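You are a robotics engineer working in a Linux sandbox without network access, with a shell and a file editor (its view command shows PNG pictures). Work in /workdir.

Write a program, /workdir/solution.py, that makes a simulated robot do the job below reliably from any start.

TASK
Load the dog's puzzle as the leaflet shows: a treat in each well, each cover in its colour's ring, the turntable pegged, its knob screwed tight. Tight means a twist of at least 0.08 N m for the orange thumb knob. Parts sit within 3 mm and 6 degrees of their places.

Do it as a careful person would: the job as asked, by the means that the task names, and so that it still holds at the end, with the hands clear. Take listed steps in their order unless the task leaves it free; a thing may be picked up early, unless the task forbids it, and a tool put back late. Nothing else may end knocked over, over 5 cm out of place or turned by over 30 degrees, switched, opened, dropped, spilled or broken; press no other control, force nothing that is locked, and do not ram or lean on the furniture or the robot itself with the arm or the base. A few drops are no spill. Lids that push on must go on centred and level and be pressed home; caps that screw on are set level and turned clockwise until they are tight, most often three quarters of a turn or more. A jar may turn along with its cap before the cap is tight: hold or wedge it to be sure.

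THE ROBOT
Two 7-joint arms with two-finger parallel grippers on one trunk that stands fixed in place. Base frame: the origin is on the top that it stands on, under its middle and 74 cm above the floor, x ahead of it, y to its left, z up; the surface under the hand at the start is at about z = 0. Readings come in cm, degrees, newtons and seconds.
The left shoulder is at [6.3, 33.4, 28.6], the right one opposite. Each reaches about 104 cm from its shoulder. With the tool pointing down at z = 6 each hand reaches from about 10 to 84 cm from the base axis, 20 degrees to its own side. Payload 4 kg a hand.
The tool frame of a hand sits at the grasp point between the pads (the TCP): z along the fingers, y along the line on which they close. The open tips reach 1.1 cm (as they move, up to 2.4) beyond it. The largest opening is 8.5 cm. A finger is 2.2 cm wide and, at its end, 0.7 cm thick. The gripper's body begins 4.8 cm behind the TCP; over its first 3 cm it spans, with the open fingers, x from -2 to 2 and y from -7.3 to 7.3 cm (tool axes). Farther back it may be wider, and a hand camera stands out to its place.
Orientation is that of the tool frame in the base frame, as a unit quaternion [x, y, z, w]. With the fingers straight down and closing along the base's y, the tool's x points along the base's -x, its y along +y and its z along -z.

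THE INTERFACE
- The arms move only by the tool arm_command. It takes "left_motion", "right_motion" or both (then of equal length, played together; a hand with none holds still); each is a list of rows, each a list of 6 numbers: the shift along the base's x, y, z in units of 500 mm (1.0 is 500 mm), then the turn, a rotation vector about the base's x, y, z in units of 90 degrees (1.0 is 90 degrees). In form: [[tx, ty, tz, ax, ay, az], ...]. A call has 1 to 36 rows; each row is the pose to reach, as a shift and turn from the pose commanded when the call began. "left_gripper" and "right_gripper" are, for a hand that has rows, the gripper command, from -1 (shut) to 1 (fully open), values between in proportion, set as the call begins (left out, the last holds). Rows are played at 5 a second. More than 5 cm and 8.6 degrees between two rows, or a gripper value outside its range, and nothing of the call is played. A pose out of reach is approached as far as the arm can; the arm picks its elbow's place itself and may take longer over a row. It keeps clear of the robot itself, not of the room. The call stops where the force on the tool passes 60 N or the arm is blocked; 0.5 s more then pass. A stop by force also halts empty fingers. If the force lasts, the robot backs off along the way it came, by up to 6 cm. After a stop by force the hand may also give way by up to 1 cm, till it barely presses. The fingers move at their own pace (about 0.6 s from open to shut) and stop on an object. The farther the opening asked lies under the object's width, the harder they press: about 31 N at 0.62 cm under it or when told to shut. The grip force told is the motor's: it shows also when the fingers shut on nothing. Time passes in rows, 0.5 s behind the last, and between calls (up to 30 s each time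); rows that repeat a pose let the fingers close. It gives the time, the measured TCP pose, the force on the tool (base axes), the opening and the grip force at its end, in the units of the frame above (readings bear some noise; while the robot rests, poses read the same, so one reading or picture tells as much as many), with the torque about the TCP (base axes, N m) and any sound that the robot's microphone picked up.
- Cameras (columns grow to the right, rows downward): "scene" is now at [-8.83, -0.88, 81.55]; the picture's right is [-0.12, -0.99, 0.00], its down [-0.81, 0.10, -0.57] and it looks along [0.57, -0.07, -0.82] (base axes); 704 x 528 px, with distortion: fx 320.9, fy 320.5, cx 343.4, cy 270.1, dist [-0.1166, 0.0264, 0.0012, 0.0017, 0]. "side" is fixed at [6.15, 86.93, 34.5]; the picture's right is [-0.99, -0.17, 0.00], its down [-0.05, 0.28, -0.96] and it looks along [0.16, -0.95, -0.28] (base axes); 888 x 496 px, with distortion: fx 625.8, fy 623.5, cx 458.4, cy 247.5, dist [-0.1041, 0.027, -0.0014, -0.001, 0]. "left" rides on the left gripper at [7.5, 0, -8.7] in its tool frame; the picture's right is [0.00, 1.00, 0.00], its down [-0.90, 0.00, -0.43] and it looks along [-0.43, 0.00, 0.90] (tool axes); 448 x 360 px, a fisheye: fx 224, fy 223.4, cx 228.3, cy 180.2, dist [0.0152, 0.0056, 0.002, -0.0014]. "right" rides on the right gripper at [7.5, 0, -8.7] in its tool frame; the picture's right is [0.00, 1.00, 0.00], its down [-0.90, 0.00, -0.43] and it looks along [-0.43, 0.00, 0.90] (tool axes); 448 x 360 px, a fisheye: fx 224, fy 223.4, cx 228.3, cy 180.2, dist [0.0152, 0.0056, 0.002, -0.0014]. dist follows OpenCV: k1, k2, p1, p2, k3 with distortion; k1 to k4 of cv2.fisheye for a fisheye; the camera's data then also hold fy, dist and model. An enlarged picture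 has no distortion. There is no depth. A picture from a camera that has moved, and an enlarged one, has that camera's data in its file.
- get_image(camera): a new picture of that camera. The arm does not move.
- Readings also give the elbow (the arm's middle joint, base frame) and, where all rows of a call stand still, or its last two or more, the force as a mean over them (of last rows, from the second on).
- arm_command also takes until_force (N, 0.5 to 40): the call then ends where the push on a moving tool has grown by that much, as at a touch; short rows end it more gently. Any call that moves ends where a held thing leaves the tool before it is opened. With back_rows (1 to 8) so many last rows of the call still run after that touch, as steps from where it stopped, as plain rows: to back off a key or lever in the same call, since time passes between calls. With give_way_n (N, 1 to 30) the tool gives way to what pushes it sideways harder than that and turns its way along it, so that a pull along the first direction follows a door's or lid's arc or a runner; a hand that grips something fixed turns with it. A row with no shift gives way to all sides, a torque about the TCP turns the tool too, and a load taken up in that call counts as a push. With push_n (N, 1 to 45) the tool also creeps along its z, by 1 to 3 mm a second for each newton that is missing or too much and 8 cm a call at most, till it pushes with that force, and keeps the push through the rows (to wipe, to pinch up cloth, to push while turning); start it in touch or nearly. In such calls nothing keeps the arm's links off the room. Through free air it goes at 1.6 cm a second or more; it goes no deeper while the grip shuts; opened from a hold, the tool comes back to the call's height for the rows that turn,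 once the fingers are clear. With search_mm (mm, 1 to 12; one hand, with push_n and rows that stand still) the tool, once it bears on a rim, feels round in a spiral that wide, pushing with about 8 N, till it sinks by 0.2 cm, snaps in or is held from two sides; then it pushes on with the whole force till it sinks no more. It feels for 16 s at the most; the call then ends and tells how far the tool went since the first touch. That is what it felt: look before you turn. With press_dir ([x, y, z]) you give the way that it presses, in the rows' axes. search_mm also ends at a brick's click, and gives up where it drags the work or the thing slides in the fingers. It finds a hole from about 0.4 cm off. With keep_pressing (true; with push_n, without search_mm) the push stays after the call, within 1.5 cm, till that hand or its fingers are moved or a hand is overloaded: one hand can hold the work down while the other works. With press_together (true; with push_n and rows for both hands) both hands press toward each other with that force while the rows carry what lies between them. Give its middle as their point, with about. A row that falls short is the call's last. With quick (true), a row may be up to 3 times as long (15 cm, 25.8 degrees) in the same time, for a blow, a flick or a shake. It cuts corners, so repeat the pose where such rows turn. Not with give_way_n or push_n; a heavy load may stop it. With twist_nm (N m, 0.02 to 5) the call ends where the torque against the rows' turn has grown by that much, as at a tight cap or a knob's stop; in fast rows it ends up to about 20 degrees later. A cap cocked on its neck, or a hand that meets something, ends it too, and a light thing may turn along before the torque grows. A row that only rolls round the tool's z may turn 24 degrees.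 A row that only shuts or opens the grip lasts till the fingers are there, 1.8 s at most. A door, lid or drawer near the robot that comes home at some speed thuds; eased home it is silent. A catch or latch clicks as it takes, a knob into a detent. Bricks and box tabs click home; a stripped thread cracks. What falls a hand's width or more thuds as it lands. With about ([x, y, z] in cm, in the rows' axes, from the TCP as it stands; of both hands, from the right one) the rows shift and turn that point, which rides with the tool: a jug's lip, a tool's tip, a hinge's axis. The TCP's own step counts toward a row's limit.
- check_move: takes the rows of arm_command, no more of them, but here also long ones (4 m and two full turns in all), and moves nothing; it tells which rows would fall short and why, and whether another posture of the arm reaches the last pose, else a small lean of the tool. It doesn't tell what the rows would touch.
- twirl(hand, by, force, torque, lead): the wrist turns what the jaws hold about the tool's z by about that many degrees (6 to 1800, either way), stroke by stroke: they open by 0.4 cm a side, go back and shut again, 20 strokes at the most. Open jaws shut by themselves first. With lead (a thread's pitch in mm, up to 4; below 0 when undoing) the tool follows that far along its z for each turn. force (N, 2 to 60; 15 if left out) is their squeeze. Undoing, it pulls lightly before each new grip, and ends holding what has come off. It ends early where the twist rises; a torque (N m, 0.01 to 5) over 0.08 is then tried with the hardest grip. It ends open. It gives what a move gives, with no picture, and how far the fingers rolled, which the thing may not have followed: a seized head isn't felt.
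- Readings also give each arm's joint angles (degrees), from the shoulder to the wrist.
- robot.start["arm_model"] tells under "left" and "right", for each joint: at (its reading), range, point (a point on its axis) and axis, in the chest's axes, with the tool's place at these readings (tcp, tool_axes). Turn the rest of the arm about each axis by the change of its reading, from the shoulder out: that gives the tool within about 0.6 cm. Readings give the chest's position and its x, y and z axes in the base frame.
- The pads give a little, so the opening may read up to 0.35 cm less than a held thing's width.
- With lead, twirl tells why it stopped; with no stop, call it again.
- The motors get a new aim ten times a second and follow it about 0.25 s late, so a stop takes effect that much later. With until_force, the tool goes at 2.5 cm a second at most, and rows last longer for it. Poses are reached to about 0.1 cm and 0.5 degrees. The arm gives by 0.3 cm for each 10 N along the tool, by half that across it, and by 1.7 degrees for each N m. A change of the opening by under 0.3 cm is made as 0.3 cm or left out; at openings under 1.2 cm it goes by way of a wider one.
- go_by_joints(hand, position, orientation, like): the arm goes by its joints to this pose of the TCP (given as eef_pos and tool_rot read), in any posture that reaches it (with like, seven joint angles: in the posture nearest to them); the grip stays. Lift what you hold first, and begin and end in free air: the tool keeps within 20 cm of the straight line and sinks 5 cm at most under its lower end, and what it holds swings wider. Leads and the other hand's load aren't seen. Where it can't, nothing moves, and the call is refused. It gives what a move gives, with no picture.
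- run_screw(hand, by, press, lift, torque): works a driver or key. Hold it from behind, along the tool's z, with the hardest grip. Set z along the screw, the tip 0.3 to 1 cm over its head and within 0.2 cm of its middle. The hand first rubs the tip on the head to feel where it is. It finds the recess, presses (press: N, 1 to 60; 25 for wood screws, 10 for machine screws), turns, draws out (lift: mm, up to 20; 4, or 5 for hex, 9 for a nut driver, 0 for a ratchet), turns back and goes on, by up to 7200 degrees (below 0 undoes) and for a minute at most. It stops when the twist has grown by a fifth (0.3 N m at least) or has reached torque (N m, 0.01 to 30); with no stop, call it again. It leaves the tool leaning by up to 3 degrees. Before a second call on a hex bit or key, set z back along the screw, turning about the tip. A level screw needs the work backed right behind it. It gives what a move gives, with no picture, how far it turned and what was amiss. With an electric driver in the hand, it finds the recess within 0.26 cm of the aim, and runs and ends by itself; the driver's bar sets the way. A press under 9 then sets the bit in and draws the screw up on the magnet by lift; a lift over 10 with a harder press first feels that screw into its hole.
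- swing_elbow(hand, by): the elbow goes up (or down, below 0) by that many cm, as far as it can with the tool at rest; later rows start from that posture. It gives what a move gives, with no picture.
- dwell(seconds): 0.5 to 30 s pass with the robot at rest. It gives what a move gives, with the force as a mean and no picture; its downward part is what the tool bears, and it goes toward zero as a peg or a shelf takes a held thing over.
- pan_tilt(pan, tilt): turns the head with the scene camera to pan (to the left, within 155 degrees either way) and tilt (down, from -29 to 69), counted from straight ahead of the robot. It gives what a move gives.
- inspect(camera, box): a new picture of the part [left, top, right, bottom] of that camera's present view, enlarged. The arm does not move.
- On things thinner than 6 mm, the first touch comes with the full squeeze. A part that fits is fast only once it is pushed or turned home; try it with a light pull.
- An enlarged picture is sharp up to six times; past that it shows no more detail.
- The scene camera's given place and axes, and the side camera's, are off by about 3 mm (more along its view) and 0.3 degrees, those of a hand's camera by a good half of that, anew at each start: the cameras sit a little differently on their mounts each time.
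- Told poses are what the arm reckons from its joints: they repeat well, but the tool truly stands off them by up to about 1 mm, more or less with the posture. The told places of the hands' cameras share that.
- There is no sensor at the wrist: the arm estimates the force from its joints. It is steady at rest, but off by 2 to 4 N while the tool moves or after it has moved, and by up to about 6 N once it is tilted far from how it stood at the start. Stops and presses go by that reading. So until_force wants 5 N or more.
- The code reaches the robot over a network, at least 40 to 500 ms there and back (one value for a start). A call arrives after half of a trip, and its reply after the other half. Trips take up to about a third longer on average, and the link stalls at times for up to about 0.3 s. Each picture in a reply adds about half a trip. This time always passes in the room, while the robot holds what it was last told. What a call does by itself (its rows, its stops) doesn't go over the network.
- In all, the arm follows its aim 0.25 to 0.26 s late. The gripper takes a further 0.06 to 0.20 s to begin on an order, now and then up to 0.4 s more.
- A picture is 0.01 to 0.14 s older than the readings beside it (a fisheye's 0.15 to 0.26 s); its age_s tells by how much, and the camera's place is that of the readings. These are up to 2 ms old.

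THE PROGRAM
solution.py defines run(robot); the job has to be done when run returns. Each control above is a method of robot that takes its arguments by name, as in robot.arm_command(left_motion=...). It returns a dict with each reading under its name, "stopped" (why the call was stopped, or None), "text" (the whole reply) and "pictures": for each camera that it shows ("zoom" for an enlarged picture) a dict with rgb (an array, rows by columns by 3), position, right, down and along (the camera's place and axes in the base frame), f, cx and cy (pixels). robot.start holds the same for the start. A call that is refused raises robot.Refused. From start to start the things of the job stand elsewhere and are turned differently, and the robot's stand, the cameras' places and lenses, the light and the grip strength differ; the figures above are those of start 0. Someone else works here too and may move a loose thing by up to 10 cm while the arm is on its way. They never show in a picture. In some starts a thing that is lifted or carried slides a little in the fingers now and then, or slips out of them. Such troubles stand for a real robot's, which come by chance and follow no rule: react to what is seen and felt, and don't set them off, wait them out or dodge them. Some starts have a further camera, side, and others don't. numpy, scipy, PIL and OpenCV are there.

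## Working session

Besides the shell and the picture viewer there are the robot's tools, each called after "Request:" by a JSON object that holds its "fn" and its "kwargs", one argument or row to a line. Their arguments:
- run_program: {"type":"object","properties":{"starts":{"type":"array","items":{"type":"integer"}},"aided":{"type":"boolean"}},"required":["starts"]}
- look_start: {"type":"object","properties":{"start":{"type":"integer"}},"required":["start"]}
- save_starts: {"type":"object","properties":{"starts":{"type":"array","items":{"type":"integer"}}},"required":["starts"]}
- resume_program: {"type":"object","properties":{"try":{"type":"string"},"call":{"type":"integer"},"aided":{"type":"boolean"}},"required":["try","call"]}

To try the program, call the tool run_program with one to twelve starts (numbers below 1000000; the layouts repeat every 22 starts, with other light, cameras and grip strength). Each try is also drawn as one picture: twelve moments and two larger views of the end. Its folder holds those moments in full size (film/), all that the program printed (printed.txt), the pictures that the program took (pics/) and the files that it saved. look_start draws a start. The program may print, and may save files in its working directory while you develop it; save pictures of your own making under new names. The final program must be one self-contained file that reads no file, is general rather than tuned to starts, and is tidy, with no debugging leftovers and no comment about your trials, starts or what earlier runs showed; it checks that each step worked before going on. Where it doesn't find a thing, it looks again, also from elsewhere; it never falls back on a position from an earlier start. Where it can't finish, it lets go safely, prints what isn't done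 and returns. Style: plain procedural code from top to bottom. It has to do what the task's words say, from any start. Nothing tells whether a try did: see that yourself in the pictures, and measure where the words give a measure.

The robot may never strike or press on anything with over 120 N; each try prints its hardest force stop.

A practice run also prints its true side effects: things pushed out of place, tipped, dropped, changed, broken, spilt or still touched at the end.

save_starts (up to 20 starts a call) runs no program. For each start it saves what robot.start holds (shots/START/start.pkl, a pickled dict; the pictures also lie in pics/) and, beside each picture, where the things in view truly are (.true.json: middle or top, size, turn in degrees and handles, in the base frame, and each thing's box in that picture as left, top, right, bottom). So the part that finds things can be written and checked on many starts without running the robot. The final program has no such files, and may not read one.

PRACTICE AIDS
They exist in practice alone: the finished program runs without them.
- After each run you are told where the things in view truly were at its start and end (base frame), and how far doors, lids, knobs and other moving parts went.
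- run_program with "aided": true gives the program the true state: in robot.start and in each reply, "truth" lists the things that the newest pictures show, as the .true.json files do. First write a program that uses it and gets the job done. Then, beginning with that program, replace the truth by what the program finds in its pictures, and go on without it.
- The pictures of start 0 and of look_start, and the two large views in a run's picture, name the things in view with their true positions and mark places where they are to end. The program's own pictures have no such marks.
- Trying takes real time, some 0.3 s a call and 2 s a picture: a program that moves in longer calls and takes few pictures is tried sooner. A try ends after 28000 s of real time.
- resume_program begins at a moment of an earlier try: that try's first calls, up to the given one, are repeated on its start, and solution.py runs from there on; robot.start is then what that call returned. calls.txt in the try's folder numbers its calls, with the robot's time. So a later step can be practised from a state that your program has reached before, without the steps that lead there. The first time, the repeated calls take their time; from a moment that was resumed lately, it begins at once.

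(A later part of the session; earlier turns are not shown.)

```bash
cd /workdir && cat src/1_shapes.py src/2_vision.py
```

```text
"""Load the dog's puzzle: treats into the wells, then the turntable, its peg, its knob and the covers.

Lengths are in cm and angles in degrees. A pose is a 4 x 4 matrix. A thing's origin is the middle of
its foot (the board's is the foot of its post, on the top face). A hand's pose has its origin at the
TCP, x toward the hand's camera and z back along the wrist, so a hand that points down is upright.
"""
import cv2
import numpy as np
from scipy.optimize import least_squares, linear_sum_assignment
from scipy.spatial.transform import Rotation


# ---------------------------------------------------------------- poses and shapes

def pose_at(place, yaw=0.0, tilt=0.0):
    """The pose at a place, tilted about its own y and turned about the vertical."""
    pose = np.eye(4)
    pose[:3, :3] = Rotation.from_euler("ZY", [yaw, tilt], degrees=True).as_matrix()
    pose[:3, 3] = place
    return pose


def nudged(pose, change):
    """The pose shifted by change[:3] and turned about its origin by the rotation vector change[3:]."""
    new = pose.copy()
    new[:3, :3] = Rotation.from_rotvec(change[3:], degrees=True).as_matrix() @ pose[:3, :3]
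    new[:3, 3] += change[:3]
    return new


def raised(pose, height):
    new = pose.copy()
    new[..., 2, 3] += height
    return new


def carried(pose, points):
    """Points given in a pose's own axes, in the axes that the pose is given in."""
    return np.asarray(points, float) @ pose[:3, :3].T + pose[:3, 3]


def heading(pose):
    return np.degrees(np.arctan2(-pose[0, 1], pose[1, 1]))


def lean(pose):
    return np.degrees(np.arccos(np.clip(pose[2, 2], -1, 1)))


def sine(angle):
    return np.sin(np.radians(angle))


def wrapped(angle, period=360.0):
    return (angle + period / 2) % period - period / 2


def circle(radius, z=0.0, centre=(0.0, 0.0), count=60):
    angle = np.linspace(0, 2 * np.pi, count, endpoint=False)
    return np.c_[centre[0] + radius * np.cos(angle), centre[1] + radius * np.sin(angle), np.full(count, z)]


def lathed(*profile):
    return np.vstack([circle(radius, z) for radius, z in profile])


def oblong(x0, x1, y0, y1, corner=0.0, z=0.0):
    return np.vstack([circle(corner, z, (x, y), 24)
                      for x in (x0 + corner, x1 - corner) for y in (y0 + corner, y1 - corner)])


BOARD_TOP = 3.2
BOARD_OUTLINE = (-8.9, 22.7, -8.8, 8.8)
PLAIN_WELLS = [(-4.5, 0.0), (2.25, 3.9)]
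RINGS = [(12.3, 4.6), (12.3, -4.6), (18.5, 0.0)]
PEG_HOLE = (0.0, -4.5)
DISC_TOP = 0.67     # of the turntable, over its foot
COVERS = ["green cover", "yellow cover", "red cover"]
COVER_LYING = 102   # the lean of a cover that lies on its tapered side

# A shape is a list of convex bodies, each with +1 where it has the thing's colour and -1 for a hole in that.
COVER_SHAPE = [(lathed((2.31, 0), (2.35, 0.3), (2.35, 1.8), (2.12, 3.35), (1.97, 3.6), (1.75, 3.7)), 1)]
SHAPES = {
    "board": [(np.vstack([oblong(*BOARD_OUTLINE, 1.2, z) for z in (0, -BOARD_TOP)]), 1),
              (circle(0.745, 0, PEG_HOLE), -1), (lathed((0.4, 2.2), (0.4, 3.25)), -1)]
             + [(circle(1.78, 0, well), -1) for well in PLAIN_WELLS]
             + [(circle(3.1, 0, ring), -1) for ring in RINGS],
    "turntable": [(lathed((7.5, 0), (7.5, 0.6), (7.42, DISC_TOP)), 1), (circle(0.76, 2.05), -1),
                  (circle(0.71, DISC_TOP, PEG_HOLE), -1), (circle(1.6, DISC_TOP, (4.5, 0)), -1),
                  (circle(0.68, DISC_TOP, (-4.5, -0.58)), -1), (circle(0.68, DISC_TOP, (2.26, 3.35)), -1)],
    "peg": [(lathed((0.5, 0), (0.6, 0.19), (0.6, 2.4)), 1),
            (lathed((1.1, 2.4), (1.1, 4.82), (0.97, 5.05), (0.74, 5.2)), 1)],
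    "knob": [(lathed((1.6, 0), (1.6, 1.6), (1.4, 1.78)), 1)],
    "treat": [(np.vstack([oblong(-half, half, -half, half, half - 0.55, z)
                          for half, z in ((0.7, 0.02), (0.85, 0.25), (0.85, 1.45), (0.7, 1.68))]), 1)],
    "leaflet": [(np.array([[0, -21, 0], [0, 21, 0], [14.7, 21, 26.5], [14.7, -21, 26.5]]), 1)],
    **dict.fromkeys(COVERS, COVER_SHAPE),
}
ROUGHNESS = {"knob": 0.035, "treat": 0.02, "leaflet": 0.08}

# Hue from, hue to, saturation from, saturation to, least brightness; after balancing on the table's wood.
COLOURS = {
    "wood": (21.5, 33, 0.27, 0.56, 0.12), "brown": (8, 20.5, 0.34, 1, 0.08), "red": (-20, 10, 0.38, 1, 0.12),
    "orange": (14, 34, 0.57, 1, 0.2), "yellow": (37, 70, 0.33, 1, 0.2), "green": (80, 150, 0.22, 1, 0.12),
    "teal": (160, 215, 0.24, 1, 0.22), "purple": (245, 325, 0.18, 1, 0.1), "pale": (-180, 360, 0, 0.26, 0.42),
}
WOOD = np.array([1.0, 0.762, 0.58])

# Colour, width and height of each thing.
THINGS = {
    "board": ("teal", 17.6, 0.0), "leaflet": ("pale", 42.0, 26.5), "stand": ("teal", 4.8, 3.0),
    "turntable": ("pale", 15.0, 2.05), "peg": ("purple", 2.2, 5.2), "knob": ("orange", 3.2, 1.8),
    "treat": ("brown", 1.7, 1.7), **{cover: (cover.split()[0], 4.7, 3.7) for cover in COVERS},
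}

# How far up its axis a part is gripped, and how wide it is there.
BITES = {"treat": (1.55, 1.7), "turntable": (1.55, 3.8), "peg": (3.8, 2.2), "knob": (1.5, 3.2),
         **dict.fromkeys(COVERS, (1.8, 4.7))}

# The height of a part's foot over the board's top where it may first touch, and where it is to be let go.
HEIGHTS = {"treat": (-2.2, -2.2), "turntable": (3.25, 0.0), "peg": (DISC_TOP, -1.7), "knob": (3.25, 3.0),
           **dict.fromkeys(COVERS, (0.0, -0.7))}

READINGS = {}   # the robot's latest readings
GAINS = {}      # camera: colour gains
MOUNTS = {}     # hand: its camera's pose in its axes
FIXTURES = {}   # the poses of the board, the leaflet and the corner of the walls; the table's size and bare spots
LOOSE = {}      # name: poses of the things that lie about
SEATS = {}      # name: the places on the board that are still to be filled
PLACED = []     # (name, pose on the board) of the parts that are in place
TRIED = []      # (hand, pose) of the grips tried, and the moves that failed, for the part in turn


# ---------------------------------------------------------------- pictures

def project(picture, points):
    """The pixels of points; far outside the picture for points that are not before the camera."""
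    camera = picture["pose"]
    x, y, z = np.moveaxis((points - camera[:3, 3]) @ camera[:3, :3], -1, 0)
    k = picture.get("dist")
    if picture.get("model") == "fisheye":
        radius = np.hypot(x, y) + 1e-9
        angle = np.arctan2(radius, z)
        scale = angle * np.polyval([k[3], k[2], k[1], k[0], 1], angle ** 2) / radius
        u, v, hidden = x * scale, y * scale, angle > 1.08
    else:
        u, v = x / np.maximum(z, 0.1), y / np.maximum(z, 0.1)
        square = u * u + v * v
        hidden = square > 3
        if k is not None:
            scale = np.polyval([k[4], k[1], k[0], 1], square)
            u, v = (u * scale + 2 * k[2] * u * v + k[3] * (square + 2 * u * u),
                    v * scale + 2 * k[3] * u * v + k[2] * (square + 2 * v * v))
    pixels = np.stack([picture["cx"] + picture["f"] * u,
                       picture["cy"] + picture.get("fy", picture["f"]) * v], -1)
    return np.where(hidden[..., None], -1e4, pixels)


def sampled(image, pixels, outside=0.0):
    return cv2.remap(image, pixels.astype(np.float32), None, cv2.INTER_LINEAR, borderValue=outside)


def told_pose(raw):
    pose = np.eye(4)
    pose[:3] = np.c_[raw["right"], raw["down"], raw["along"], raw["position"]]
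    return pose


def prepared(raw, gain=(1.0, 1.0, 1.0), fix=np.eye(4)):
    """A picture with its colours balanced and with its camera's pose, which is the told one moved by fix."""
    smooth = cv2.GaussianBlur((raw["rgb"] * np.array(gain) / 255).astype(np.float32), (0, 0), 0.8)
    return {**raw, "pose": fix @ told_pose(raw), "gain": gain, "fix": fix, "smooth": smooth,
            "hsv": cv2.cvtColor(smooth, cv2.COLOR_RGB2HSV)}


def mask(picture, colour):
    low, high, least, most, bright = COLOURS[colour]
    hue, saturation, value = np.moveaxis(picture["hsv"], -1, 0)
    return (((hue - low) % 360 <= high - low) & (saturation >= least) & (saturation <= most)
            & (value >= bright)).astype(np.float32)


def grid(centre, half, step, z):
    """A level square of points; columns run along x and rows along y."""
    ticks = np.arange(-half, half + step / 2, step)
    x, y = np.meshgrid(centre[0] + ticks, centre[1] + ticks)
    return np.dstack([x, y, np.full_like(x, z)])


def colour_map(view, colour, points):
    """Which points of a grid have a colour (NaN where unseen). A view is a list of pictures from one place."""
    result = np.full(points.shape[:2], np.nan, np.float32)
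    for picture in view:
        part = sampled(mask(picture, colour), project(picture, points), np.nan)
        result = np.where(np.isnan(part), result, part)
    return result


def colour_gain(raw):
    """The gains that take a camera's colour cast off the wooden table."""
    picture = prepared(raw)
    pixels = project(picture, grid((30, 0), 30, 0.5, 0))
    hue, saturation, value = np.moveaxis(sampled(picture["hsv"], pixels), -1, 0)
    wooden = (hue > 16) & (hue < 38) & (saturation > 0.22) & (saturation < 0.64) & (value > 0.15)
    if wooden.sum() < 200:
        return np.ones(3)
    wood = sampled(picture["smooth"], pixels)[wooden]
    return WOOD / np.median(wood / wood[:, :1], axis=0)


def disc(width, step):
    size = int(width / step) // 2 * 2 + 1
    return cv2.getStructuringElement(cv2.MORPH_ELLIPSE, (size, size))


def patches(view, colour, points, thinnest):
    """The patches of a colour on a grid, as (middle, area, grid points)."""
    step = points[0, 1, 0] - points[0, 0, 0]
    found = (colour_map(view, colour, points) > 0.5).astype(np.uint8)
    count, labels = cv2.connectedComponents(cv2.morphologyEx(found, cv2.MORPH_OPEN, disc(thinnest, step)))
    groups = [points[labels == label] for label in range(1, count)]
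    return [(group.mean(0), len(group) * step ** 2, group) for group in groups]


def match(view, layers, points, yaws):
    """The level pose at which a pattern agrees best with a view, and how well (1 at the most).

    Each layer names colours, and lists convex outlines with the weight that these colours have there.
    """
    step = points[0, 1, 0] - points[0, 0, 0]
    half = int(max(np.hypot(*outline[:, :2].T).max() for _, areas in layers for outline, _ in areas) / step) + 1
    maps = [np.pad(np.nan_to_num(sum(colour_map(view, colour, points) for colour in colours)), half)
            for colours, _ in layers]
    best = (-np.inf, None)
    for yaw in yaws:
        score, full = 0.0, 0.0
        for found, (_, areas) in zip(maps, layers):
            pattern = np.zeros((2 * half + 1, 2 * half + 1), np.float32)
            for outline, weight in areas:
                corners = (carried(pose_at((0, 0, 0), yaw), outline)[:, :2] / step + half) * 16
                cv2.fillConvexPoly(pattern, cv2.convexHull(corners.astype(np.int32)), weight, shift=4)
            score = score + cv2.matchTemplate(found, pattern, cv2.TM_CCORR)
            full += pattern.clip(0).sum()
        if score.max() / full > best[0]:
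            best = (score.max() / full, pose_at(points.reshape(-1, 3)[score.argmax()], yaw))
    return best


def outline_points(shape, eye):
    """Points along a shape's edges as seen from eye: the points, steps along the edges, and their sides."""
    flats = [((body - eye)[:, :2] / np.maximum(eye[2] - body[:, 2:], 0.5)).astype(np.float32) for body, _ in shape]
    hulls = [cv2.convexHull(flat, returnPoints=False)[:, 0] for flat in flats]
    points, steps, sides = [], [], []
    for index, ((body, side), hull) in enumerate(zip(shape, hulls)):
        loop = body[np.r_[hull, hull[0]]]
        run = np.r_[0, np.cumsum(np.linalg.norm(np.diff(loop, axis=0), axis=1))]
        marks = np.linspace(0, run[-1], int(40 + 2 * run[-1]), endpoint=False)
        here, ahead, behind = (np.stack([np.interp(marks + shift, run, loop[:, axis], period=run[-1])
                                         for axis in range(3)], 1) for shift in (0, 0.05, -0.05))
        free = np.ones(len(here), bool)
        for other, (_, other_side) in enumerate(shape):
            if other != index and side > 0 and other_side > 0:
                flat = (here - eye)[:, :2] / np.maximum(eye[2] - here[:, 2:], 0.5)
                free &= [cv2.pointPolygonTest(flats[other][hulls[other]], tuple(point), False) < 0 for point in flat]
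        points.append(here[free])
        steps.append((ahead - behind)[free])
        sides.append(np.full(free.sum(), side))
    return np.vstack(points), np.vstack(steps), np.concatenate(sides)


def find_edges(picture, name, pose, reach):
    """Look across a thing's outline for the picture's edges, within reach (cm) of where the pose puts them.

    With a long reach only edges of its colour count. Gives the outline's points in the thing's own axes,
    the edges' pixels, their normals, their uncertainty in pixels, and the number of points in view.
    """
    eye = picture["pose"][:3, 3]
    points, steps, sides = outline_points([(carried(pose, body), side) for body, side in SHAPES[name]], eye)
    pixels = project(picture, points)
    normals = (project(picture, points + 0.1 * steps) - pixels) @ [[0, 1], [-1, 0]] * sides[:, None]
    length = np.linalg.norm(normals, axis=1)
    inside = ((pixels > 4) & (pixels < np.array(picture["rgb"].shape[1::-1]) - 5)).all(1) & (length > 0)
    points, pixels, normals = points[inside], pixels[inside], normals[inside] / length[inside, None]
    if not len(points):
        return points, pixels, normals, np.zeros(0), 0
    scale = picture["f"] / np.linalg.norm(points - eye, axis=1)
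    span = int(max(2 * reach * np.median(scale), 5))
    lines = pixels[:, None] + normals[:, None] * np.arange(-span - 4, span + 5)[:, None] / 2
    colours = sampled(picture["smooth"], lines, (np.nan,) * 3)
    strength = np.nan_to_num(np.linalg.norm(colours[:, 6:-2] - colours[:, 2:-6], axis=2))
    if reach > 0.2:
        own = sampled(mask(picture, THINGS[name][0]), lines)
        nearness = 1 - 0.5 * np.linspace(-1, 1, 2 * span + 1) ** 2
        strength = np.sqrt(strength) * own[:, :-8] * (1 - own[:, 8:]) * nearness
    peak = strength.argmax(1).clip(1, 2 * span - 1)
    before, at, after = (strength[np.arange(len(peak)), peak + shift] for shift in (-1, 0, 1))
    offset = (peak - span + (after - before) / (2 * (2 * at - before - after) + 1e-9)) / 2
    good = (at >= before) & (at >= after) & (at > 0.03)
    return (carried(np.linalg.inv(pose), points[good]), (pixels + normals * offset[:, None])[good], normals[good],
            (0.3 + ROUGHNESS.get(name, 0.012) * scale)[good], len(points))


def fit(pictures, name, pose, spread, reach, mount_spread=np.zeros(6)):
    """Move a thing's pose till its outline lies on the pictures' edges, which lie within reach (cm).

    The spreads tell how far the shift and turn of the thing, and of the camera on its mount, may be
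    off (0 holds one fixed). Gives the pose, the share of the outline that found an edge, and the camera's move.
    """
    spread = np.r_[spread, mount_spread]
    free = spread > 0
    change = np.zeros(12)

    def remounted():
        mount = nudged(np.eye(4), change[6:])
        return [{**picture, "pose": picture["pose"] @ mount} for picture in pictures]

    def misses():
        moved = nudged(pose, change[:6])
        return np.concatenate([((project(picture, carried(moved, points)) - pixels) * normals).sum(1) / noise
                               for picture, (points, pixels, normals, noise, _) in zip(remounted(), edges)])

    def residuals(scaled):
        change[free] = scaled * spread[free]
        miss = misses()
        return np.r_[np.sign(miss) * slack * np.sqrt(np.log1p((miss / slack) ** 2)), 3 * scaled]

    for reach in (reach, reach / 2, min(reach / 2, 0.25), 0.12, 0.06):
        edges = [find_edges(picture, name, nudged(pose, change[:6]), reach) for picture in remounted()]
        slack = 1 + 12 * reach
        change[free] = least_squares(residuals, change[free] / spread[free], max_nfev=15).x * spread[free]
    share = (np.abs(misses()) < 2.5).sum() / max(sum(edge[4] for edge in edges), 50)
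    return nudged(pose, change[:6]), share, nudged(np.eye(4), change[6:])
```

```bash
cd /workdir && cat src/3_plan.py src/4_move.py
```

```text
# ---------------------------------------------------------------- reach and room

SIDES = {"left": 1, "right": -1}
SHOULDER = np.array([6.0, 33.0, 28.58])
UPPER_ARM, FOREARM, WRIST = 42.1, 31.45, 30.95
ELBOW_RADIUS = 6.5
TOOL = np.diag([1.0, -1.0, -1.0])   # the robot's tool axes in a hand's axes
CAMERA = np.array([7.5, 0, 8.7])    # about where a hand's camera sits, in the hand's axes
CARRY_HEIGHT = 9.5                  # of a carried part's foot: above all that stands on the board


def hand_pose(hand):
    pose = pose_at(READINGS[hand + "_eef_pos"])
    pose[:3, :3] = Rotation.from_quat(READINGS[hand + "_tool_rot"]).as_matrix() @ TOOL
    return pose


def parking_pose(hand):
    return pose_at((32, 32 * SIDES[hand], 62), 0, -30)


def joints_for(hand, poses):
    """The joint angles that reach each of the poses with the elbow straight up."""
    side = SIDES[hand]
    wrist = poses[:, :3, 3] + WRIST * poses[:, :3, 2] - SHOULDER * (1, side, 1)
    span = np.linalg.norm(wrist, axis=1)
    swing = np.arctan2(wrist[:, 1], wrist[:, 0])
    bend = np.arccos(np.clip((span ** 2 - UPPER_ARM ** 2 - FOREARM ** 2) / (2 * UPPER_ARM * FOREARM), -1, 1))
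    dip = np.arccos(wrist[:, 2] / span) - np.arctan2(FOREARM * np.sin(bend), UPPER_ARM + FOREARM * np.cos(bend))
    forearm = Rotation.from_euler("ZY", np.c_[swing, dip + bend])
    twist, nod, roll = (forearm.inv() * Rotation.from_matrix(poses[:, :3, :3] @ TOOL)).as_euler("ZYZ").T
    return wrapped(np.degrees(np.c_[-side * swing, dip, 0 * dip, bend, side * twist, nod, side * roll + np.pi]))


def poses_for(hand, joints):
    """The hand's poses for rows of joint angles with the elbow straight up."""
    side = SIDES[hand]
    swing, dip, _, bend, twist, nod, roll = np.radians(joints).T
    upper = Rotation.from_euler("ZY", np.c_[-side * swing, dip])
    forearm = Rotation.from_euler("ZY", np.c_[-side * swing, dip + bend])
    tool = forearm * Rotation.from_euler("ZYZ", np.c_[side * twist, nod, side * roll + np.pi])
    poses = np.tile(np.eye(4), (len(joints), 1, 1))
    poses[:, :3, :3] = tool.as_matrix() @ TOOL
    poses[:, :3, 3] = (SHOULDER * (1, side, 1) + upper.apply((0, 0, UPPER_ARM)) + forearm.apply((0, 0, FOREARM))
                       + tool.apply((0, 0, WRIST)))
    return poses


def elbow_room(hand, joints):
    """How far the elbow is from the walls, for rows of joint angles."""
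    upper = Rotation.from_euler("ZY", joints[:, :2] * (-SIDES[hand], 1), degrees=True)
    return wall_gap(SHOULDER * (1, SIDES[hand], 1) + upper.apply((0, 0, UPPER_ARM))) - ELBOW_RADIUS


def finger_length(opening):
    return 2.4 - 1.3 * (opening / 8.5) ** 3


def hand_balls(opening):
    """Balls (x, y, z, radius) that fill the fingers, the gripper, its camera and the wrist."""
    half, tip = opening / 2, -finger_length(opening)
    balls = [(x, half + 0.35, tip + 0.35, 0.35) for x in (-0.75, 0.75)]
    balls += [(x, half + 0.7, tip + 1.2, 0.65) for x in (-0.45, 0.45)]
    balls += [(0, half + 0.7, tip + 3, 1.2), (0, half + 1.3, tip + 5, 1.7), (0, half / 2 + 3.6, 4.8, 2.0),
              (0, 4.2, 7.2, 2.4), (7.2, 1.0, 10.2, 2.6), (-3.8, 1.2, 11.0, 2.8), (4.2, 4.2, 15.5, 3.0)]
    balls += [(x, -y, z, radius) for x, y, z, radius in balls]
    return np.array(balls + [(0, 0, z, 4.8) for z in (10.5, 15, 20, 25, 31)])


def middle(name, pose):
    return carried(pose, (0, 0, THINGS[name][2] / 2))


def lying_pose(name, place, yaw):
    """The pose of a part on its side, with its middle over a place on what it rests on."""
    _, width, height = THINGS[name]
    tilt = COVER_LYING if name in COVERS else 90
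    return pose_at(np.add(place, (0, 0, width / 2)), yaw, tilt) @ pose_at((0, 0, -height / 2))


def upturned(name, pose):
    return pose @ pose_at((0, 0, THINGS[name][2]), 0, 180)


def surface(name, pose):
    return np.vstack([carried(pose, body) for body, side in SHAPES[name] if side > 0])


def seat_pose(name, where):
    return FIXTURES["board"] @ pose_at((*where, HEIGHTS[name][1]))


def on_board(point):
    x0, x1, y0, y1 = BOARD_OUTLINE
    x, y, _ = carried(np.linalg.inv(FIXTURES["board"]), point)
    return x0 < x < x1 and y0 < y < y1


def pillars(besides):
    """Upright cylinders (x, y, radius, top) round the robot's columns and the parts, but for the part at besides."""
    board = FIXTURES["board"]
    result = [(6, 33, 6.5, 70), (6, -33, 6.5, 70), (0, 0, 7.5, 17), (-2, 0, 5, 90), (*board[:2, 3], 0.7, 6.5)]
    things = [(name, pose) for name in LOOSE for pose in LOOSE[name] if pose is not besides]
    for name, pose in things + [(name, board @ pose) for name, pose in PLACED]:
        _, width, height = THINGS[name]
        x, y, z = middle(name, pose)
        if name == "turntable":
            result += [(x, y, width / 2, pose[2, 3] + DISC_TOP), (x, y, 1.9, z + height / 2)]
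        elif 45 < lean(pose) < 135:
            result.append((x, y, np.hypot(width, height) / 2, z + width / 2))
        else:
            result.append((x, y, width * (0.7 if name == "treat" else 0.5), z + height / 2))
    return result


def beyond(*gaps):
    """The distance to a body from the distances to its faces, which stand square to each other."""
    return np.sqrt(sum(np.maximum(gap, 0) ** 2 for gap in gaps)) + np.minimum(np.max(gaps, axis=0), 0)


def wall_gap(points):
    x, y, _ = np.moveaxis(carried(np.linalg.inv(FIXTURES["corner"]), points), -1, 0)
    return np.minimum(-x, y)


def leaflet_gap(points):
    if "leaflet" not in FIXTURES:
        return np.full(points.shape[:-1], np.inf)
    x, y, z = np.moveaxis(carried(np.linalg.inv(FIXTURES["leaflet"]), points), -1, 0)
    return beyond(np.max([0.485 * z - 0.875 * x, z - 26.5, x - 19.5], axis=0), np.abs(y) - 21)


def room_at(points, besides=None):
    """How far points are from the walls, the leaflet, the board, the robot's columns and the parts."""
    x0, x1, y0, y1 = BOARD_OUTLINE
    x, y, z = np.moveaxis(carried(np.linalg.inv(FIXTURES["board"]), points), -1, 0)
    board = beyond(np.maximum(x0 - x, x - x1), np.maximum(y0 - y, y - y1), z)
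    room = np.min([board, leaflet_gap(points), wall_gap(points)], axis=0)
    for x, y, radius, top in pillars(besides):
        aside = np.hypot(points[..., 0] - x, points[..., 1] - y) - radius
        room = np.minimum(room, beyond(aside, points[..., 2] - top))
    return room


def crowding(poses, balls, besides=None):
    """A cost for each pose that grows as the balls come near to things; infinite where they would touch."""
    points = np.einsum("nij,bj->nbi", poses[:, :3, :3], balls[:, :3]) + poses[:, None, :3, 3]
    ease = (np.minimum(room_at(points, besides), points[..., 2]) - balls[:, 3]) / (0.15 + 0.7 * balls[:, 3])
    return np.where(ease.min(1) > 0.2, (np.maximum(1.3 - ease, 0) ** 2).sum(1), np.inf)


def strain(hand, poses):
    """A cost for each pose that grows toward the joints' limits and the elbow's; infinite where they are too near."""
    low, high = np.array([[-100, -50, -9, 15, -100, 8, -163], [100, 100, 9, 143, 100, 113, 163]])
    joints = joints_for(hand, poses)
    spare = np.c_[np.minimum(joints - low, high - joints), elbow_room(hand, joints)]
    cost = (np.maximum(1 - spare / (15, 10, 1, 10, 40, 10, 60, 3), 0) ** 2).sum(1)
    return np.where(spare.min(1) > 0, 2 * cost, np.inf)


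def effort(hand, poses, opening, lift, besides=None):
    """The cost of going straight down by lift to each of the poses; higher where the like was tried in vain."""
    cost = strain(hand, poses) + strain(hand, raised(poses, lift)) + np.arccos(poses[:, 2, 2].clip(-1, 1)) * 4
    for gap in (np.abs(poses - tried) for other, tried in TRIED if other == hand):
        cost += 6 * ((gap[:, :3, :3].max(axis=(1, 2)) < 0.4) & (gap[:, :2, 3].max(1) < 2))
    able = np.isfinite(cost)
    for height in (0, lift / 2, lift):
        cost[able] += crowding(raised(poses[able], height), hand_balls(opening), besides)
    return cost


def grip_poses(name, pose):
    """The hand poses in which a part can be gripped: across its axis, and not too far from upright."""
    bite = BITES[name][0]
    if lean(pose) > 135:
        pose, bite = upturned(name, pose), max(THINGS[name][2] - bite, 1.4)
    grips = np.array([pose @ pose_at((0, 0, bite + 0.7 * abs(sine(tilt))), yaw, tilt) @ pose_at((0, 0, 1.6))
                      for yaw in range(0, 360, 90 if name == "treat" else 15) for tilt in range(-88, 89, 8)])
    grips = grips[grips[:, 2, 2] > 0.6]
    return raised(grips, 0.7 * sine(lean(pose)) * np.abs(grips[:, 2, 0]))


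def viewing_poses(name, places):
    """Where the hand looks at the board before it sets a part down; the turntable must not hide it."""
    back = places[:, :3, 0] * (1, 1, 0)
    views = places.copy()
    views[:, :3, 3] -= back / np.linalg.norm(back, axis=1, keepdims=True) * (9 if name == "turntable" else 0)
    return views


def placings(hand, name, held, goal, besides=None):
    """For each pose of a part in the hand: the hand poses that bring it to the goal, and their costs."""
    seated = on_board(goal[:3, 3])
    spins = range(0, 360, {"turntable": 360, "treat": 90}.get(name, 15) if seated else 15)
    goals = np.array([goal @ pose_at((0, 0, 0), spin) for spin in spins])
    places = (goals[None] @ np.linalg.inv(held)[:, None]).reshape(-1, 4, 4)
    lift = CARRY_HEIGHT - goal[2, 3]
    if name == "treat":
        places[:, 2, 3] = np.maximum(places[:, 2, 3], BOARD_TOP * seated + 0.25 + finger_drop(places))
    cost = effort(hand, places, BITES[name][1] + 0.8, lift, besides)
    if name == "turntable" and seated:
        cost += effort(hand, raised(viewing_poses(name, places), lift), BITES[name][1], 0, besides) / 3
    if name == "knob" and seated:
        roll = joints_for(hand, places)[:, 6] * SIDES[hand]
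        cost += np.where(places[:, 2, 2] > 0.998, ((roll + 100) / 40) ** 2, np.inf)
    return places.reshape(len(held), -1, 4, 4), cost.reshape(len(held), -1)


def finger_drop(poses):
    """How far the shut fingers reach below the TCP."""
    return 2.4 * poses[..., 2, 2] + 1.1 * np.abs(poses[..., 2, 0])


def detour(hand, poses):
    """A small cost for calling on a parked hand, and for rolling its wrist to each of the poses."""
    return 0.5 * is_parked(hand) + np.abs(joints_for(hand, poses)[:, 6] - READINGS[hand + "_joint angles"][6]) / 200


def easiest(poses, opening, lift, besides=None):
    """The hand and the pose, out of several, that are easiest to go down to; two Nones if none is in reach."""
    costs = {hand: effort(hand, poses, opening, lift, besides) + detour(hand, poses) for hand in SIDES}
    hand = min(costs, key=lambda hand: costs[hand].min())
    return (hand, poses[costs[hand].argmin()]) if np.isfinite(costs[hand].min()) else (None, None)


def plan_move(name, pose, goal):
    """The cheapest way to take a part to a goal: (cost, hand, grip)."""
    best = (np.inf, None, None)
    grips = grip_poses(name, pose)
    for hand in SIDES:
        cost = effort(hand, grips, BITES[name][1] + 1.6, CARRY_HEIGHT - pose[2, 3], pose)
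        able = np.argsort(cost)[:min(np.isfinite(cost).sum(), 120)]
        if len(able):
            places, further = placings(hand, name, np.linalg.inv(grips[able]) @ pose, goal, pose)
            rolls = joints_for(hand, places.reshape(-1, 4, 4))[:, 6].reshape(further.shape)
            further += np.abs(rolls - joints_for(hand, grips[able])[:, 6:]) / 200
            total = cost[able] + further.min(1) + detour(hand, grips[able])
            if total.min() < best[0]:
                best = (total.min(), hand, grips[able[total.argmin()]])
    return best


def is_parked(hand):
    return np.linalg.norm(hand_pose(hand)[:3, 3] - parking_pose(hand)[:3, 3]) < 3


def free_spots(name, pose):
    """Poses in which to set a part down on bare table that both hands reach; on its side if it is upside down."""
    points, bare = FIXTURES["bare"]
    room = np.minimum(bare, room_at(points + (0, 0, 1), pose)) - THINGS[name][1] / 2
    ease = np.where(room > 1, np.minimum(room, 7) - np.hypot(points[:, 0] - 34, points[:, 1]) / 5, -np.inf)
    chosen = []
    while len(chosen) < 4 and np.isfinite(ease.max()):
        chosen.append(points[ease.argmax()])
        ease[np.linalg.norm(points - chosen[-1], axis=1) < 10] = -np.inf
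    if lean(pose) > 135:
        return [lying_pose(name, point, yaw) for point in chosen for yaw in range(0, 360, 90)]
    return [pose_at(point) for point in chosen]


def plan_step(name, pose, goal):
    """The next move for a part: (hand, grip, spot). The spot is None if it can go straight to its goal."""
    cost, hand, grip = plan_move(name, pose, goal)
    best = (cost, hand, grip, None)
    if cost > 25:
        for spot in free_spots(name, pose):
            cost, hand, grip = plan_move(name, pose, spot)
            if 15 + cost < best[0]:
                cost += 15 + min(plan_move(name, spot, goal)[0], 30)
                best = min(best, (cost, hand, grip, spot), key=lambda option: option[0])
    return best[1:]


def plan_drag(name, pose):
    """How to draw a part that the fingers can't get round toward free room: (hand, pose on its top, shift)."""
    points = surface(name, pose)
    top = points[points[:, 2] > points[:, 2].max() - 0.05].mean(0)
    shifts = circle(2.5, count=24)
    shift = shifts[room_at(middle(name, pose) + shifts, pose).argmax()]
    toward = np.degrees(np.arctan2(shift[1], shift[0]))
    touches = np.array([pose_at(top + shift / 8, toward, tilt) @ pose_at((0, 0, finger_length(0)), yaw)
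                        for tilt in (0, 10, 20, 30) for yaw in range(0, 360, 15)])
    return *easiest(touches, 0, CARRY_HEIGHT - pose[2, 3], pose), shift


def plan_way(hand, goal, balls, least):
    """Poses to pass by the joints on the way to a goal, clear of everything; None if there are none.

    The upper arm rises on the way by as little as will do, but by least degrees or more.
    """
    ends = joints_for(hand, np.array([hand_pose(hand), goal]))
    best = (np.inf, None)
    for rise, out in ((0, 0), (6, 0), (12, 0), (20, 0), (30, 0), (6, 12), (15, 12), (30, 12)):
        above = ends + np.array([-out, -rise, 0, 0, 0, rise, 0]) * (ends[:, 1:2] > 0)
        joints = np.vstack([np.linspace(a, b, 30) for a, b in ((ends[0], above[0]), above, (above[1], ends[1]))])
        poses = poses_for(hand, joints)
        points = np.einsum("nij,bj->nbi", poses[:, :3, :3], balls[:, :3]) + poses[:, None, :3, 3]
        room = (np.minimum(room_at(points), points[..., 2]) - balls[:, 3]).min(1)
        room = np.minimum(room, elbow_room(hand, joints))
        lack = max(min(2.0, room[0] - 0.3, room[-1] - 0.3) - room.min(), 0) + (rise + out) / 100
        if rise >= least and lack < best[0] and room.min() > min(room[0], room[-1], 0.6) - 0.4:
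            best = (lack, (list(poses_for(hand, above)) if rise else []) + [goal])
    return best[1]


# ---------------------------------------------------------------- moving

def noted(reply):
    """Keep a call's readings. Gives the reason for which it was stopped, if it was."""
    READINGS.update(reply)
    return reply["stopped"]


def opening_of(hand):
    return READINGS[hand + "_gripper_width"]


def glide(robot, hand, goal, step=3.0, **options):
    """Move a hand to a pose along a straight line, by step cm a row."""
    now = hand_pose(hand)
    shift = goal[:3, 3] - now[:3, 3]
    turn = Rotation.from_matrix(goal[:3, :3] @ now[:3, :3].T).as_rotvec(degrees=True)
    count = int(np.clip(np.ceil(max(np.linalg.norm(shift) / step, np.linalg.norm(turn) / 6)), 1, 36))
    rows = np.outer(np.arange(1, count + 1) / count, np.r_[shift / 50, turn / 90])
    return noted(robot.arm_command(**{hand + "_motion": rows.tolist()}, **options))


def settle(robot, hand, goal, point):
    """Correct the hand till a point that rides with it is where the goal pose puts it."""
    for _ in range(5):
        miss = carried(goal, point) - carried(hand_pose(hand), point)
        if np.hypot(*miss[:2]) < 0.035 and abs(miss[2]) < 0.1:
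            return
        glide(robot, hand, goal, 1.0)


def set_opening(robot, hand, width):
    rows = {hand + "_motion": [[0.0] * 6] * 2, hand + "_gripper": float(np.clip(width / 4.25 - 1, -1, 1))}
    noted(robot.arm_command(**rows))


def rise(robot, hand, height):
    """Go straight up till the TCP is at this height at least."""
    now = hand_pose(hand)
    if now[2, 3] < height - 0.3:
        glide(robot, hand, raised(now, height - now[2, 3]), 1.5)


def swing(robot, hand, goal):
    """Go to a pose by the joints, with the elbow up. Tells whether the hand got there."""
    quaternion = Rotation.from_matrix(goal[:3, :3] @ TOOL).as_quat()
    try:
        return not noted(robot.go_by_joints(hand=hand, position=goal[:3, 3].tolist(), orientation=quaternion.tolist(),
                                            like=joints_for(hand, goal[None])[0].tolist()))
    except robot.Refused:
        return False


def follow(robot, hand, way):
    """Pass poses by the joints, in legs that stay near the straight line. Tells whether the hand got to the last."""
    for stop in way:
        start, end = joints_for(hand, np.array([hand_pose(hand), stop]))
        for pose in poses_for(hand, np.linspace(start, end, 2 + int(abs(end[0] - start[0]) / 55))[1:]):
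            if not swing(robot, hand, pose):
                return False
    return True


def go(robot, hand, goal, load=np.zeros((0, 4))):
    """Take a hand, and the balls that fill its load, through free air to a pose. Tells whether it got there."""
    for least in (0, 12, 30):
        way = plan_way(hand, goal, np.vstack([hand_balls(opening_of(hand)), load]), least)
        if way is not None and follow(robot, hand, way):
            return True
    TRIED.append((hand, goal))
    return False


def park(robot, hand):
    """Bring a hand to its parking pose, high beside the table. Tells whether it is there."""
    for height in (CARRY_HEIGHT + 3, 25, 36):
        if not is_parked(hand):
            rise(robot, hand, height)
            go(robot, hand, parking_pose(hand))
    return is_parked(hand)


def travel(robot, hand, goal, load=np.zeros((0, 4))):
    """Park the other hand and take this one to a pose. Tells whether it got there."""
    if not all(park(robot, other) for other in SIDES if other != hand):
        return False
    return np.abs(hand_pose(hand) - goal)[:3].max() < 0.1 or go(robot, hand, goal, load)


def park_at_first(robot):
    """Bring both arms to their parking poses from wherever they start, above all that may be on the table."""
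    for hand in SIDES:
        rise(robot, hand, 38)
    for hand in 2 * sorted(SIDES, key=lambda hand: -SIDES[hand] * hand_pose(hand)[1, 3]):
        if not is_parked(hand):
            swing(robot, hand, parking_pose(hand))
```

```bash
cd /workdir && cat src/5_find.py
```

```text
# ---------------------------------------------------------------- finding things

PATTERNS = {
    "board": [(["teal"], [(oblong(-10.9, 24.7, -10.8, 10.8), -1), (oblong(*BOARD_OUTLINE), 1)]),
              (["red", "yellow", "green"], [(circle(3.1, 0, ring), 0.6) for ring in RINGS])],
    "turntable": [(["pale"], [(circle(9.5), -1), (circle(7.5), 1), (circle(1.65, 0, (4.5, 0)), -3),
                              (circle(0.75, 0, PEG_HOLE), -3)]),
                  (["teal"], [(circle(1.2, 0, paw), 2) for paw in ((-4.5, 0), (2.25, 3.9))])],
    "leaflet": [(["pale"], [(oblong(-4, 6, -26, 26), -1), (oblong(0, 6, -21, 21), 1)])],
}
LEVEL_SPREAD = np.array([1.0, 1.0, 0, 0, 0, 5.0])
WHOLE_TABLE = ((32, 0), 80)
LOOKOUTS = [(38, 8, 100, 0), (40, 38, 0, -10), (22, 5, 170, 15), (20, 42, 100, 35)]     # x, y, yaw, tilt: left hand
SURE, LIKELY = 0.7, 0.45    # shares of a part's outline that lie on a picture's edges
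TRAY_TOP = 0.4


def look(robot, camera):
    """A picture taken at rest."""
    noted(robot.dwell(seconds=0.5))
    raw = robot.get_image(camera=camera)["pictures"][camera]
    if camera not in GAINS:
        GAINS[camera] = colour_gain(raw)
    fix = np.eye(4)
    if camera in SIDES:
        MOUNTS.setdefault(camera, np.linalg.inv(hand_pose(camera)) @ told_pose(raw))
        fix = hand_pose(camera) @ MOUNTS[camera] @ np.linalg.inv(told_pose(raw))
    return {**prepared(raw, GAINS[camera], fix), "camera": camera}


def enlarged(robot, picture, point, radius):
    """The part of a picture's view round a point, enlarged; the picture itself if the point is out of view."""
    camera, size = picture["camera"], np.array(picture["rgb"].shape[1::-1])
    half = np.clip(radius * picture["f"] / np.linalg.norm(point - picture["pose"][:3, 3]), 36, size[1] / 2 - 1)
    centre = project(picture, point)
    if (centre < 0).any() or (centre > size).any():
        return picture
    centre = np.clip(centre, half, size - 1 - half)
    raw = robot.inspect(camera=camera, box=[int(edge) for edge in (*(centre - half), *(centre + half))])
    return prepared(raw["pictures"]["zoom"], picture["gain"], picture["fix"])


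def close_up(robot, picture, name, pose):
    return enlarged(robot, picture, middle(name, pose), 0.6 * max(THINGS[name][1:]) + 1.5)


def on_table(point):
    x, y, _ = carried(np.linalg.inv(FIXTURES["corner"]), point)
    return 4.5 < -x < FIXTURES["table"][0] - 3 and 4.5 < y < FIXTURES["table"][1]


def placed_pose(name):
    """The pose of a part that is in place, or None."""
    return next((FIXTURES["board"] @ pose for placed, pose in PLACED if placed == name), None)


def support(view, name, point):
    """The height of what a part rests on at a point: the table, the tray, the board or the turntable."""
    turntable = placed_pose("turntable")
    if turntable is not None and np.hypot(*(point - turntable[:3, 3])[:2]) < 7.5:
        return BOARD_TOP + DISC_TOP
    if on_board(point):
        return BOARD_TOP
    if name == "treat" and np.nanmean(colour_map(view, "pale", circle(2.2, TRAY_TOP, point)[None])) > 0.4:
        return TRAY_TOP
    return 0.0


def sized_patches(view, name, points):
    """The grid points of the patches that have a thing's colour and about its size, the best sized first."""
    colour, width, height = THINGS[name]
    usual = 0.8 * width ** 2 + 0.5 * width * height
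    found = []
    for centre, area, group in patches(view, colour, points, 0.42 * width):
        found.append((area / usual, group))
        if name == "treat" and area > 1.3 * usual:      # it may be two that touch
            side = (group - centre) @ np.linalg.svd(group - centre, full_matrices=False)[2][0] > 0
            found += [(area / usual / 2, group[side]), (area / usual / 2, group[~side])]
    return [group for size, group in sorted(found, key=lambda entry: abs(np.log(entry[0]))) if 0.3 < size < 2.6]


def along_sight(eye, points, z):
    """Where the lines of sight to points pass a height."""
    return eye + (points - eye) * (z - eye[2]) / (points[..., 2:] - eye[2])


def well_round(eye, points):
    """The well through whose mouth all of the points are seen, or None."""
    mouth = carried(np.linalg.inv(FIXTURES["board"]), along_sight(eye, points, BOARD_TOP))[:, :2]
    return next((well for well in PLAIN_WELLS + RINGS if np.linalg.norm(mouth - well, axis=1).max() < 2.05), None)


def is_sunk(name, pose):
    return name == "treat" and on_board(pose[:3, 3]) and pose[2, 3] < BOARD_TOP - 2


def candidates(view, name, centre, half, step):
    """Rough upright poses at which a view may show a thing within half (cm) of a centre, the likeliest first."""
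    eye, height = view[0]["pose"][:3, 3], THINGS[name][2]
    if name == "turntable":
        score, pose = match(view, PATTERNS[name], grid(centre, half, 2 * step, DISC_TOP), range(0, 360, 10))
        found = [(pose[None, :3, 3], heading(pose))] if score > 0.35 else []
    else:
        found = [(group, 0.0) for group in sized_patches(view, name, grid(centre, half, step, height / 2))]
    poses = []
    for group, yaw in found:
        point = group.mean(0)
        well = well_round(eye, group) if name == "treat" else None
        if well in SEATS["treat"]:
            poses.append(seat_pose(name, well))
        elif well is None and on_table(point) and leaflet_gap(np.linspace(eye, point, 100)).min() > 0.5:
            upper = along_sight(eye, point, point[2] + BOARD_TOP)
            floor = support(view, name, upper if on_board(upper) else point)
            poses.append(pose_at((*along_sight(eye, point, point[2] + floor)[:2], floor), yaw))
    poses.sort(key=lambda pose: name == "treat" and pose[2, 3] == 0)
    return [pose for pose in poses if is_free(name, pose)]


def is_free(name, pose):
    """Whether what shows at a pose can be a thing of its own, not a piece or the shadow of something else."""
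    if name == "stand":
        return pose[2, 3] == 0 and room_at(middle(name, pose)) > -0.5
    return name != "treat" or all(np.hypot(*(middle(other, seen) - pose[:3, 3])[:2]) > THINGS[other][1] / 2 + 0.7
                                  for other in ("peg", "knob", *COVERS) for seen in LOOSE.get(other, []))


def is_new(name, pose):
    gaps = [np.hypot(*(middle(name, pose) - middle(name, known))[:2]) for known in LOOSE[name]]
    return min(gaps, default=np.inf) > 0.85 * THINGS[name][1]


def darkness(picture, pose, inner, outer):
    """How much darker a part's foot is at an inner radius than at an outer one, as a share of the brightness."""
    centre, around = (sampled(picture["hsv"], project(picture, carried(pose, circle(radius))[None]))[..., 2]
                      for radius in (inner, outer))
    return np.median(1 - centre / (around + 1e-6))


def refitted(picture, name, pose):
    """A part's pose measured near a known one, resting in the same way, and the share that bears it out.

    An outline can't tell a part's ends apart, but the hollow in a knob's or a cover's foot does.
    """
    askew = np.abs(lean(pose) - np.array([0, 90, COVER_LYING, 180])).min() > 0.01
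    turns = name in ("treat", "turntable") or 45 < lean(pose) < 135
    pose, share, _ = fit([picture], name, pose, [1, 1, askew, 8 * askew, 8 * askew, 20 * turns], 1.0)
    if name == "knob" and not turns and share > LIKELY:
        inverted = pose if lean(pose) > 90 else upturned(name, pose)
        pose = inverted if darkness(picture, inverted, 0.15, 1.0) > 0.4 else upturned(name, inverted)
    sight_line = pose[:3, 3] - picture["pose"][:3, 3]
    if name in COVERS and sight_line @ pose[:3, 2] > 0.45 * np.linalg.norm(sight_line):
        share *= 1.2 if darkness(picture, pose, 1.7, 2.2) > 0.2 else 0.6
    return pose, share


def resting_pose(picture, name, guess):
    """How a part rests near a rough upright pose, and the share of its outline that bears this out."""
    fits = [refitted(picture, name, guess @ pose_at((0, 0, 0), yaw))
            for yaw in ((0, 30, -30) if name == "treat" else (0,))]
    if fits[0][1] < SURE and name not in ("treat", "turntable"):
        others = [lying_pose(name, guess[:3, 3], yaw) for yaw in range(0, 360, 30)] + [upturned(name, guess)]
        fits += [refitted(picture, name, other) for other in others]
    best, share = max(fits, key=lambda result: result[1])
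    for pose in (fits[0][0], best) if share < SURE else ():     # it may rest askew on something
        askew, _ = refitted(picture, name, pose @ pose_at((0, 0, 0), 0, 1))
        askew, better = refitted(picture, name, askew)
        fits.append((askew, better - 0.15))
    return max(fits, key=lambda result: result[1])


def find_table(views):
    """Find the wooden table, which has walls behind it and to its right, and how much room each bare spot has."""
    points = grid((32, 0), 95, 0.5, 0)
    wood = np.max([np.nan_to_num(colour_map(view, "wood", points)) for view in views], axis=0) > 0.5
    _, labels, stats, _ = cv2.connectedComponentsWithStats(
        cv2.morphologyEx(wood.astype(np.uint8), cv2.MORPH_OPEN, disc(3, 0.5)))
    top = labels == 1 + stats[1:, cv2.CC_STAT_AREA].argmax()
    turned = pose_at((0, 0, 0), wrapped(cv2.minAreaRect(points[top][:, :2].astype(np.float32))[2], 90))
    low, high = np.percentile(carried(np.linalg.inv(turned), points[top]), (0.2, 99.8), axis=0)
    FIXTURES["corner"] = turned @ pose_at((high[0], low[1], 0))
    FIXTURES["table"] = (high - low)[:2]
    bare = cv2.morphologyEx(top.astype(np.uint8), cv2.MORPH_CLOSE, disc(3, 0.5))
    FIXTURES["bare"] = points[top], 0.5 * cv2.distanceTransform(bare, cv2.DIST_L2, 5)[top]


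def find_leaflet(view):
    score, pose = match(view, PATTERNS["leaflet"], grid((50, 0), 45, 0.5, 0), range(-40, 41, 2))
    if score > 0.4:
        FIXTURES["leaflet"] = fit(view[:1], "leaflet", pose, LEVEL_SPREAD, 2.0)[0]


def find_board(view, centre, half):
    """The board's likeliest pose within half (cm) of a centre, and the share of its outline that bears this out."""
    _, pose = match(view, PATTERNS["board"], grid(centre, half, 0.4, BOARD_TOP), range(0, 360, 5))
    return fit(view, "board", pose, LEVEL_SPREAD, 2.0)[:2]


def measure_board(view):
    """Measure the board's pose anew, since it may have been moved. Tells whether that worked."""
    fits = [fit(view, "board", FIXTURES["board"], LEVEL_SPREAD, reach)[:2] for reach in (0.2, 0.5, 1.0)]
    if max(share for _, share in fits) < 0.4:
        fits.append(find_board(view, FIXTURES["board"][:3, 3], 25))
    pose, share = max(fits, key=lambda result: result[1])
    if share > 0.25:
        FIXTURES["board"] = pose
    return share > 0.25


def note_loose(robot, views, name):
    """Add the parts of a name that the cameras' present views show to those known, after a close look at each.

    Places where grips have come to nothing count for less. Parts that lie on the board come first.
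    """
    doubtful = []
    for view in views:
        for guess in candidates(view, name, *WHOLE_TABLE, 0.2)[:12] if is_missing(name) else []:
            if is_missing(name) and is_new(name, guess):
                pose, share = guess, 1.0
                if not is_sunk(name, guess):
                    pose, share = resting_pose(close_up(robot, view[0], name, guess), name, guess)
                share -= 0.1 * sum(np.hypot(*(grip[:3, 3] - middle(name, pose))[:2]) < 2.5 for _, grip in TRIED)
                if share > SURE and is_new(name, pose):
                    LOOSE[name].append(pose)
                elif share > LIKELY:
                    doubtful.append((share, pose))
    for _, pose in sorted(doubtful, key=lambda entry: -entry[0]):
        if is_missing(name) and is_new(name, pose):
            LOOSE[name].append(pose)
    LOOSE[name].sort(key=lambda pose: not on_board(pose[:3, 3]))


def is_missing(name):
    return len(LOOSE[name]) < len(SEATS[name])


def ring_places(view):
    """Which ring has which cover's colour."""
    rings = np.array([carried(FIXTURES["board"], circle(2.8, 0, ring)) for ring in RINGS])
    shares = [np.nansum(colour_map(view, THINGS[cover][0], rings), axis=1) for cover in COVERS]
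    return {cover: [RINGS[index]] for cover, index in zip(COVERS, linear_sum_assignment(shares, maximize=True)[1])}


def survey(robot):
    """Look over the table with the head's camera and those of the parked hands, and note where everything is."""
    for hand in SIDES:
        set_opening(robot, hand, 8.5)
    noted(robot.pan_tilt(pan=0, tilt=64))
    scene = look(robot, "scene")
    views = [[scene] + [enlarged(robot, scene, np.array([32.0, y, 0]), 30) for y in (27, -27)]]
    views += [[look(robot, hand)] for hand in SIDES]
    if "corner" not in FIXTURES:
        find_table(views)
    find_leaflet(views[0])
    for view in views:
        pose, share = find_board(view, (30, 0), 55)
        if share > 0.25:
            FIXTURES["board"] = pose
            break
    if "board" not in FIXTURES:
        raise RuntimeError("the board was not found")
    if not SEATS:
        SEATS.update(turntable=[(0, 0)], peg=[PEG_HOLE], knob=[(0, 0)], **ring_places(view), treat=PLAIN_WELLS + RINGS)
    LOOSE.clear()
    for name in SEATS:
        LOOSE[name] = []
        note_loose(robot, views, name)
    LOOSE["stand"] = candidates(views[0], "stand", *WHOLE_TABLE, 0.2)[:2]


def search(robot, name):
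    """Look for a part all over the table: with the arms parked, then with the hands' cameras from nearer by."""
    for hand in SIDES:
        park(robot, hand)
    survey(robot)
    for hand, side in SIDES.items():
        for x, y, yaw, tilt in LOOKOUTS:
            lookout = pose_at((x, side * y, 34), side * yaw, tilt)
            if not LOOSE[name] and np.isfinite(effort(hand, lookout[None], 8.5, 0)[0]) and travel(robot, hand, lookout):
                note_loose(robot, [[look(robot, hand)]], name)
    if not LOOSE[name]:
        raise RuntimeError(f"the {name} was not found")


def sight(robot, hand, name):
    """Measure the first known part of a name anew with a hand's camera, or else the nearest one that shows.

    Gives its pose, or None if no such part shows.
    """
    wide, known = look(robot, hand), LOOSE[name].pop(0)
    seen, share = refitted(close_up(robot, wide, name, known), name, known)
    found = candidates([wide], name, middle(name, known), 18, 0.15) if share < SURE else []
    for guess in sorted(found, key=lambda pose: np.linalg.norm(middle(name, pose) - middle(name, known)))[:3]:
        if not is_sunk(name, guess) and share < SURE:
            other = resting_pose(close_up(robot, wide, name, guess), name, guess)
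            seen, share = max((seen, share), other, key=lambda result: result[1])
    if share < LIKELY:
        return None
    others, LOOSE[name] = LOOSE[name] + [pose for pose in found if pose[2, 3] == TRAY_TOP], [seen]
    for pose in others:
        if is_new(name, pose):
            LOOSE[name].append(pose)
    return seen


def calibrate(robot, hand):
    """Find how a hand's camera sits on its mount, from three sides of one place over the board."""
    for _ in range(3):
        centre = carried(FIXTURES["board"], (6.9, 0, 12))
        spots = grid(centre, 15, 1.5, centre[2]).reshape(-1, 3)
        away = np.degrees(np.arctan2(spots[:, 1] - SIDES[hand] * SHOULDER[1], spots[:, 0] - SHOULDER[0]))
        poses = np.array([[pose_at(spot, yaw + turn * SIDES[hand]) for spot, yaw in zip(spots, away)]
                          for turn in (-100, 0, 100)])
        cost = sum(effort(hand, row, 8.5, 0) for row in poses) + np.linalg.norm(spots - centre, axis=1)
        pictures = [look(robot, hand) for pose in poses[:, cost.argmin()] if travel(robot, hand, pose)]
        if len(pictures) == 3:
            board, share, move = fit(pictures, "board", FIXTURES["board"], LEVEL_SPREAD, 1.6, np.full(6, 0.2))
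            if share > 0.4:
                FIXTURES["board"], MOUNTS[hand] = board, MOUNTS[hand] @ move
                return
        park(robot, hand)
        survey(robot)
    raise RuntimeError(f"the {hand} hand's camera could not be set against the board")
```

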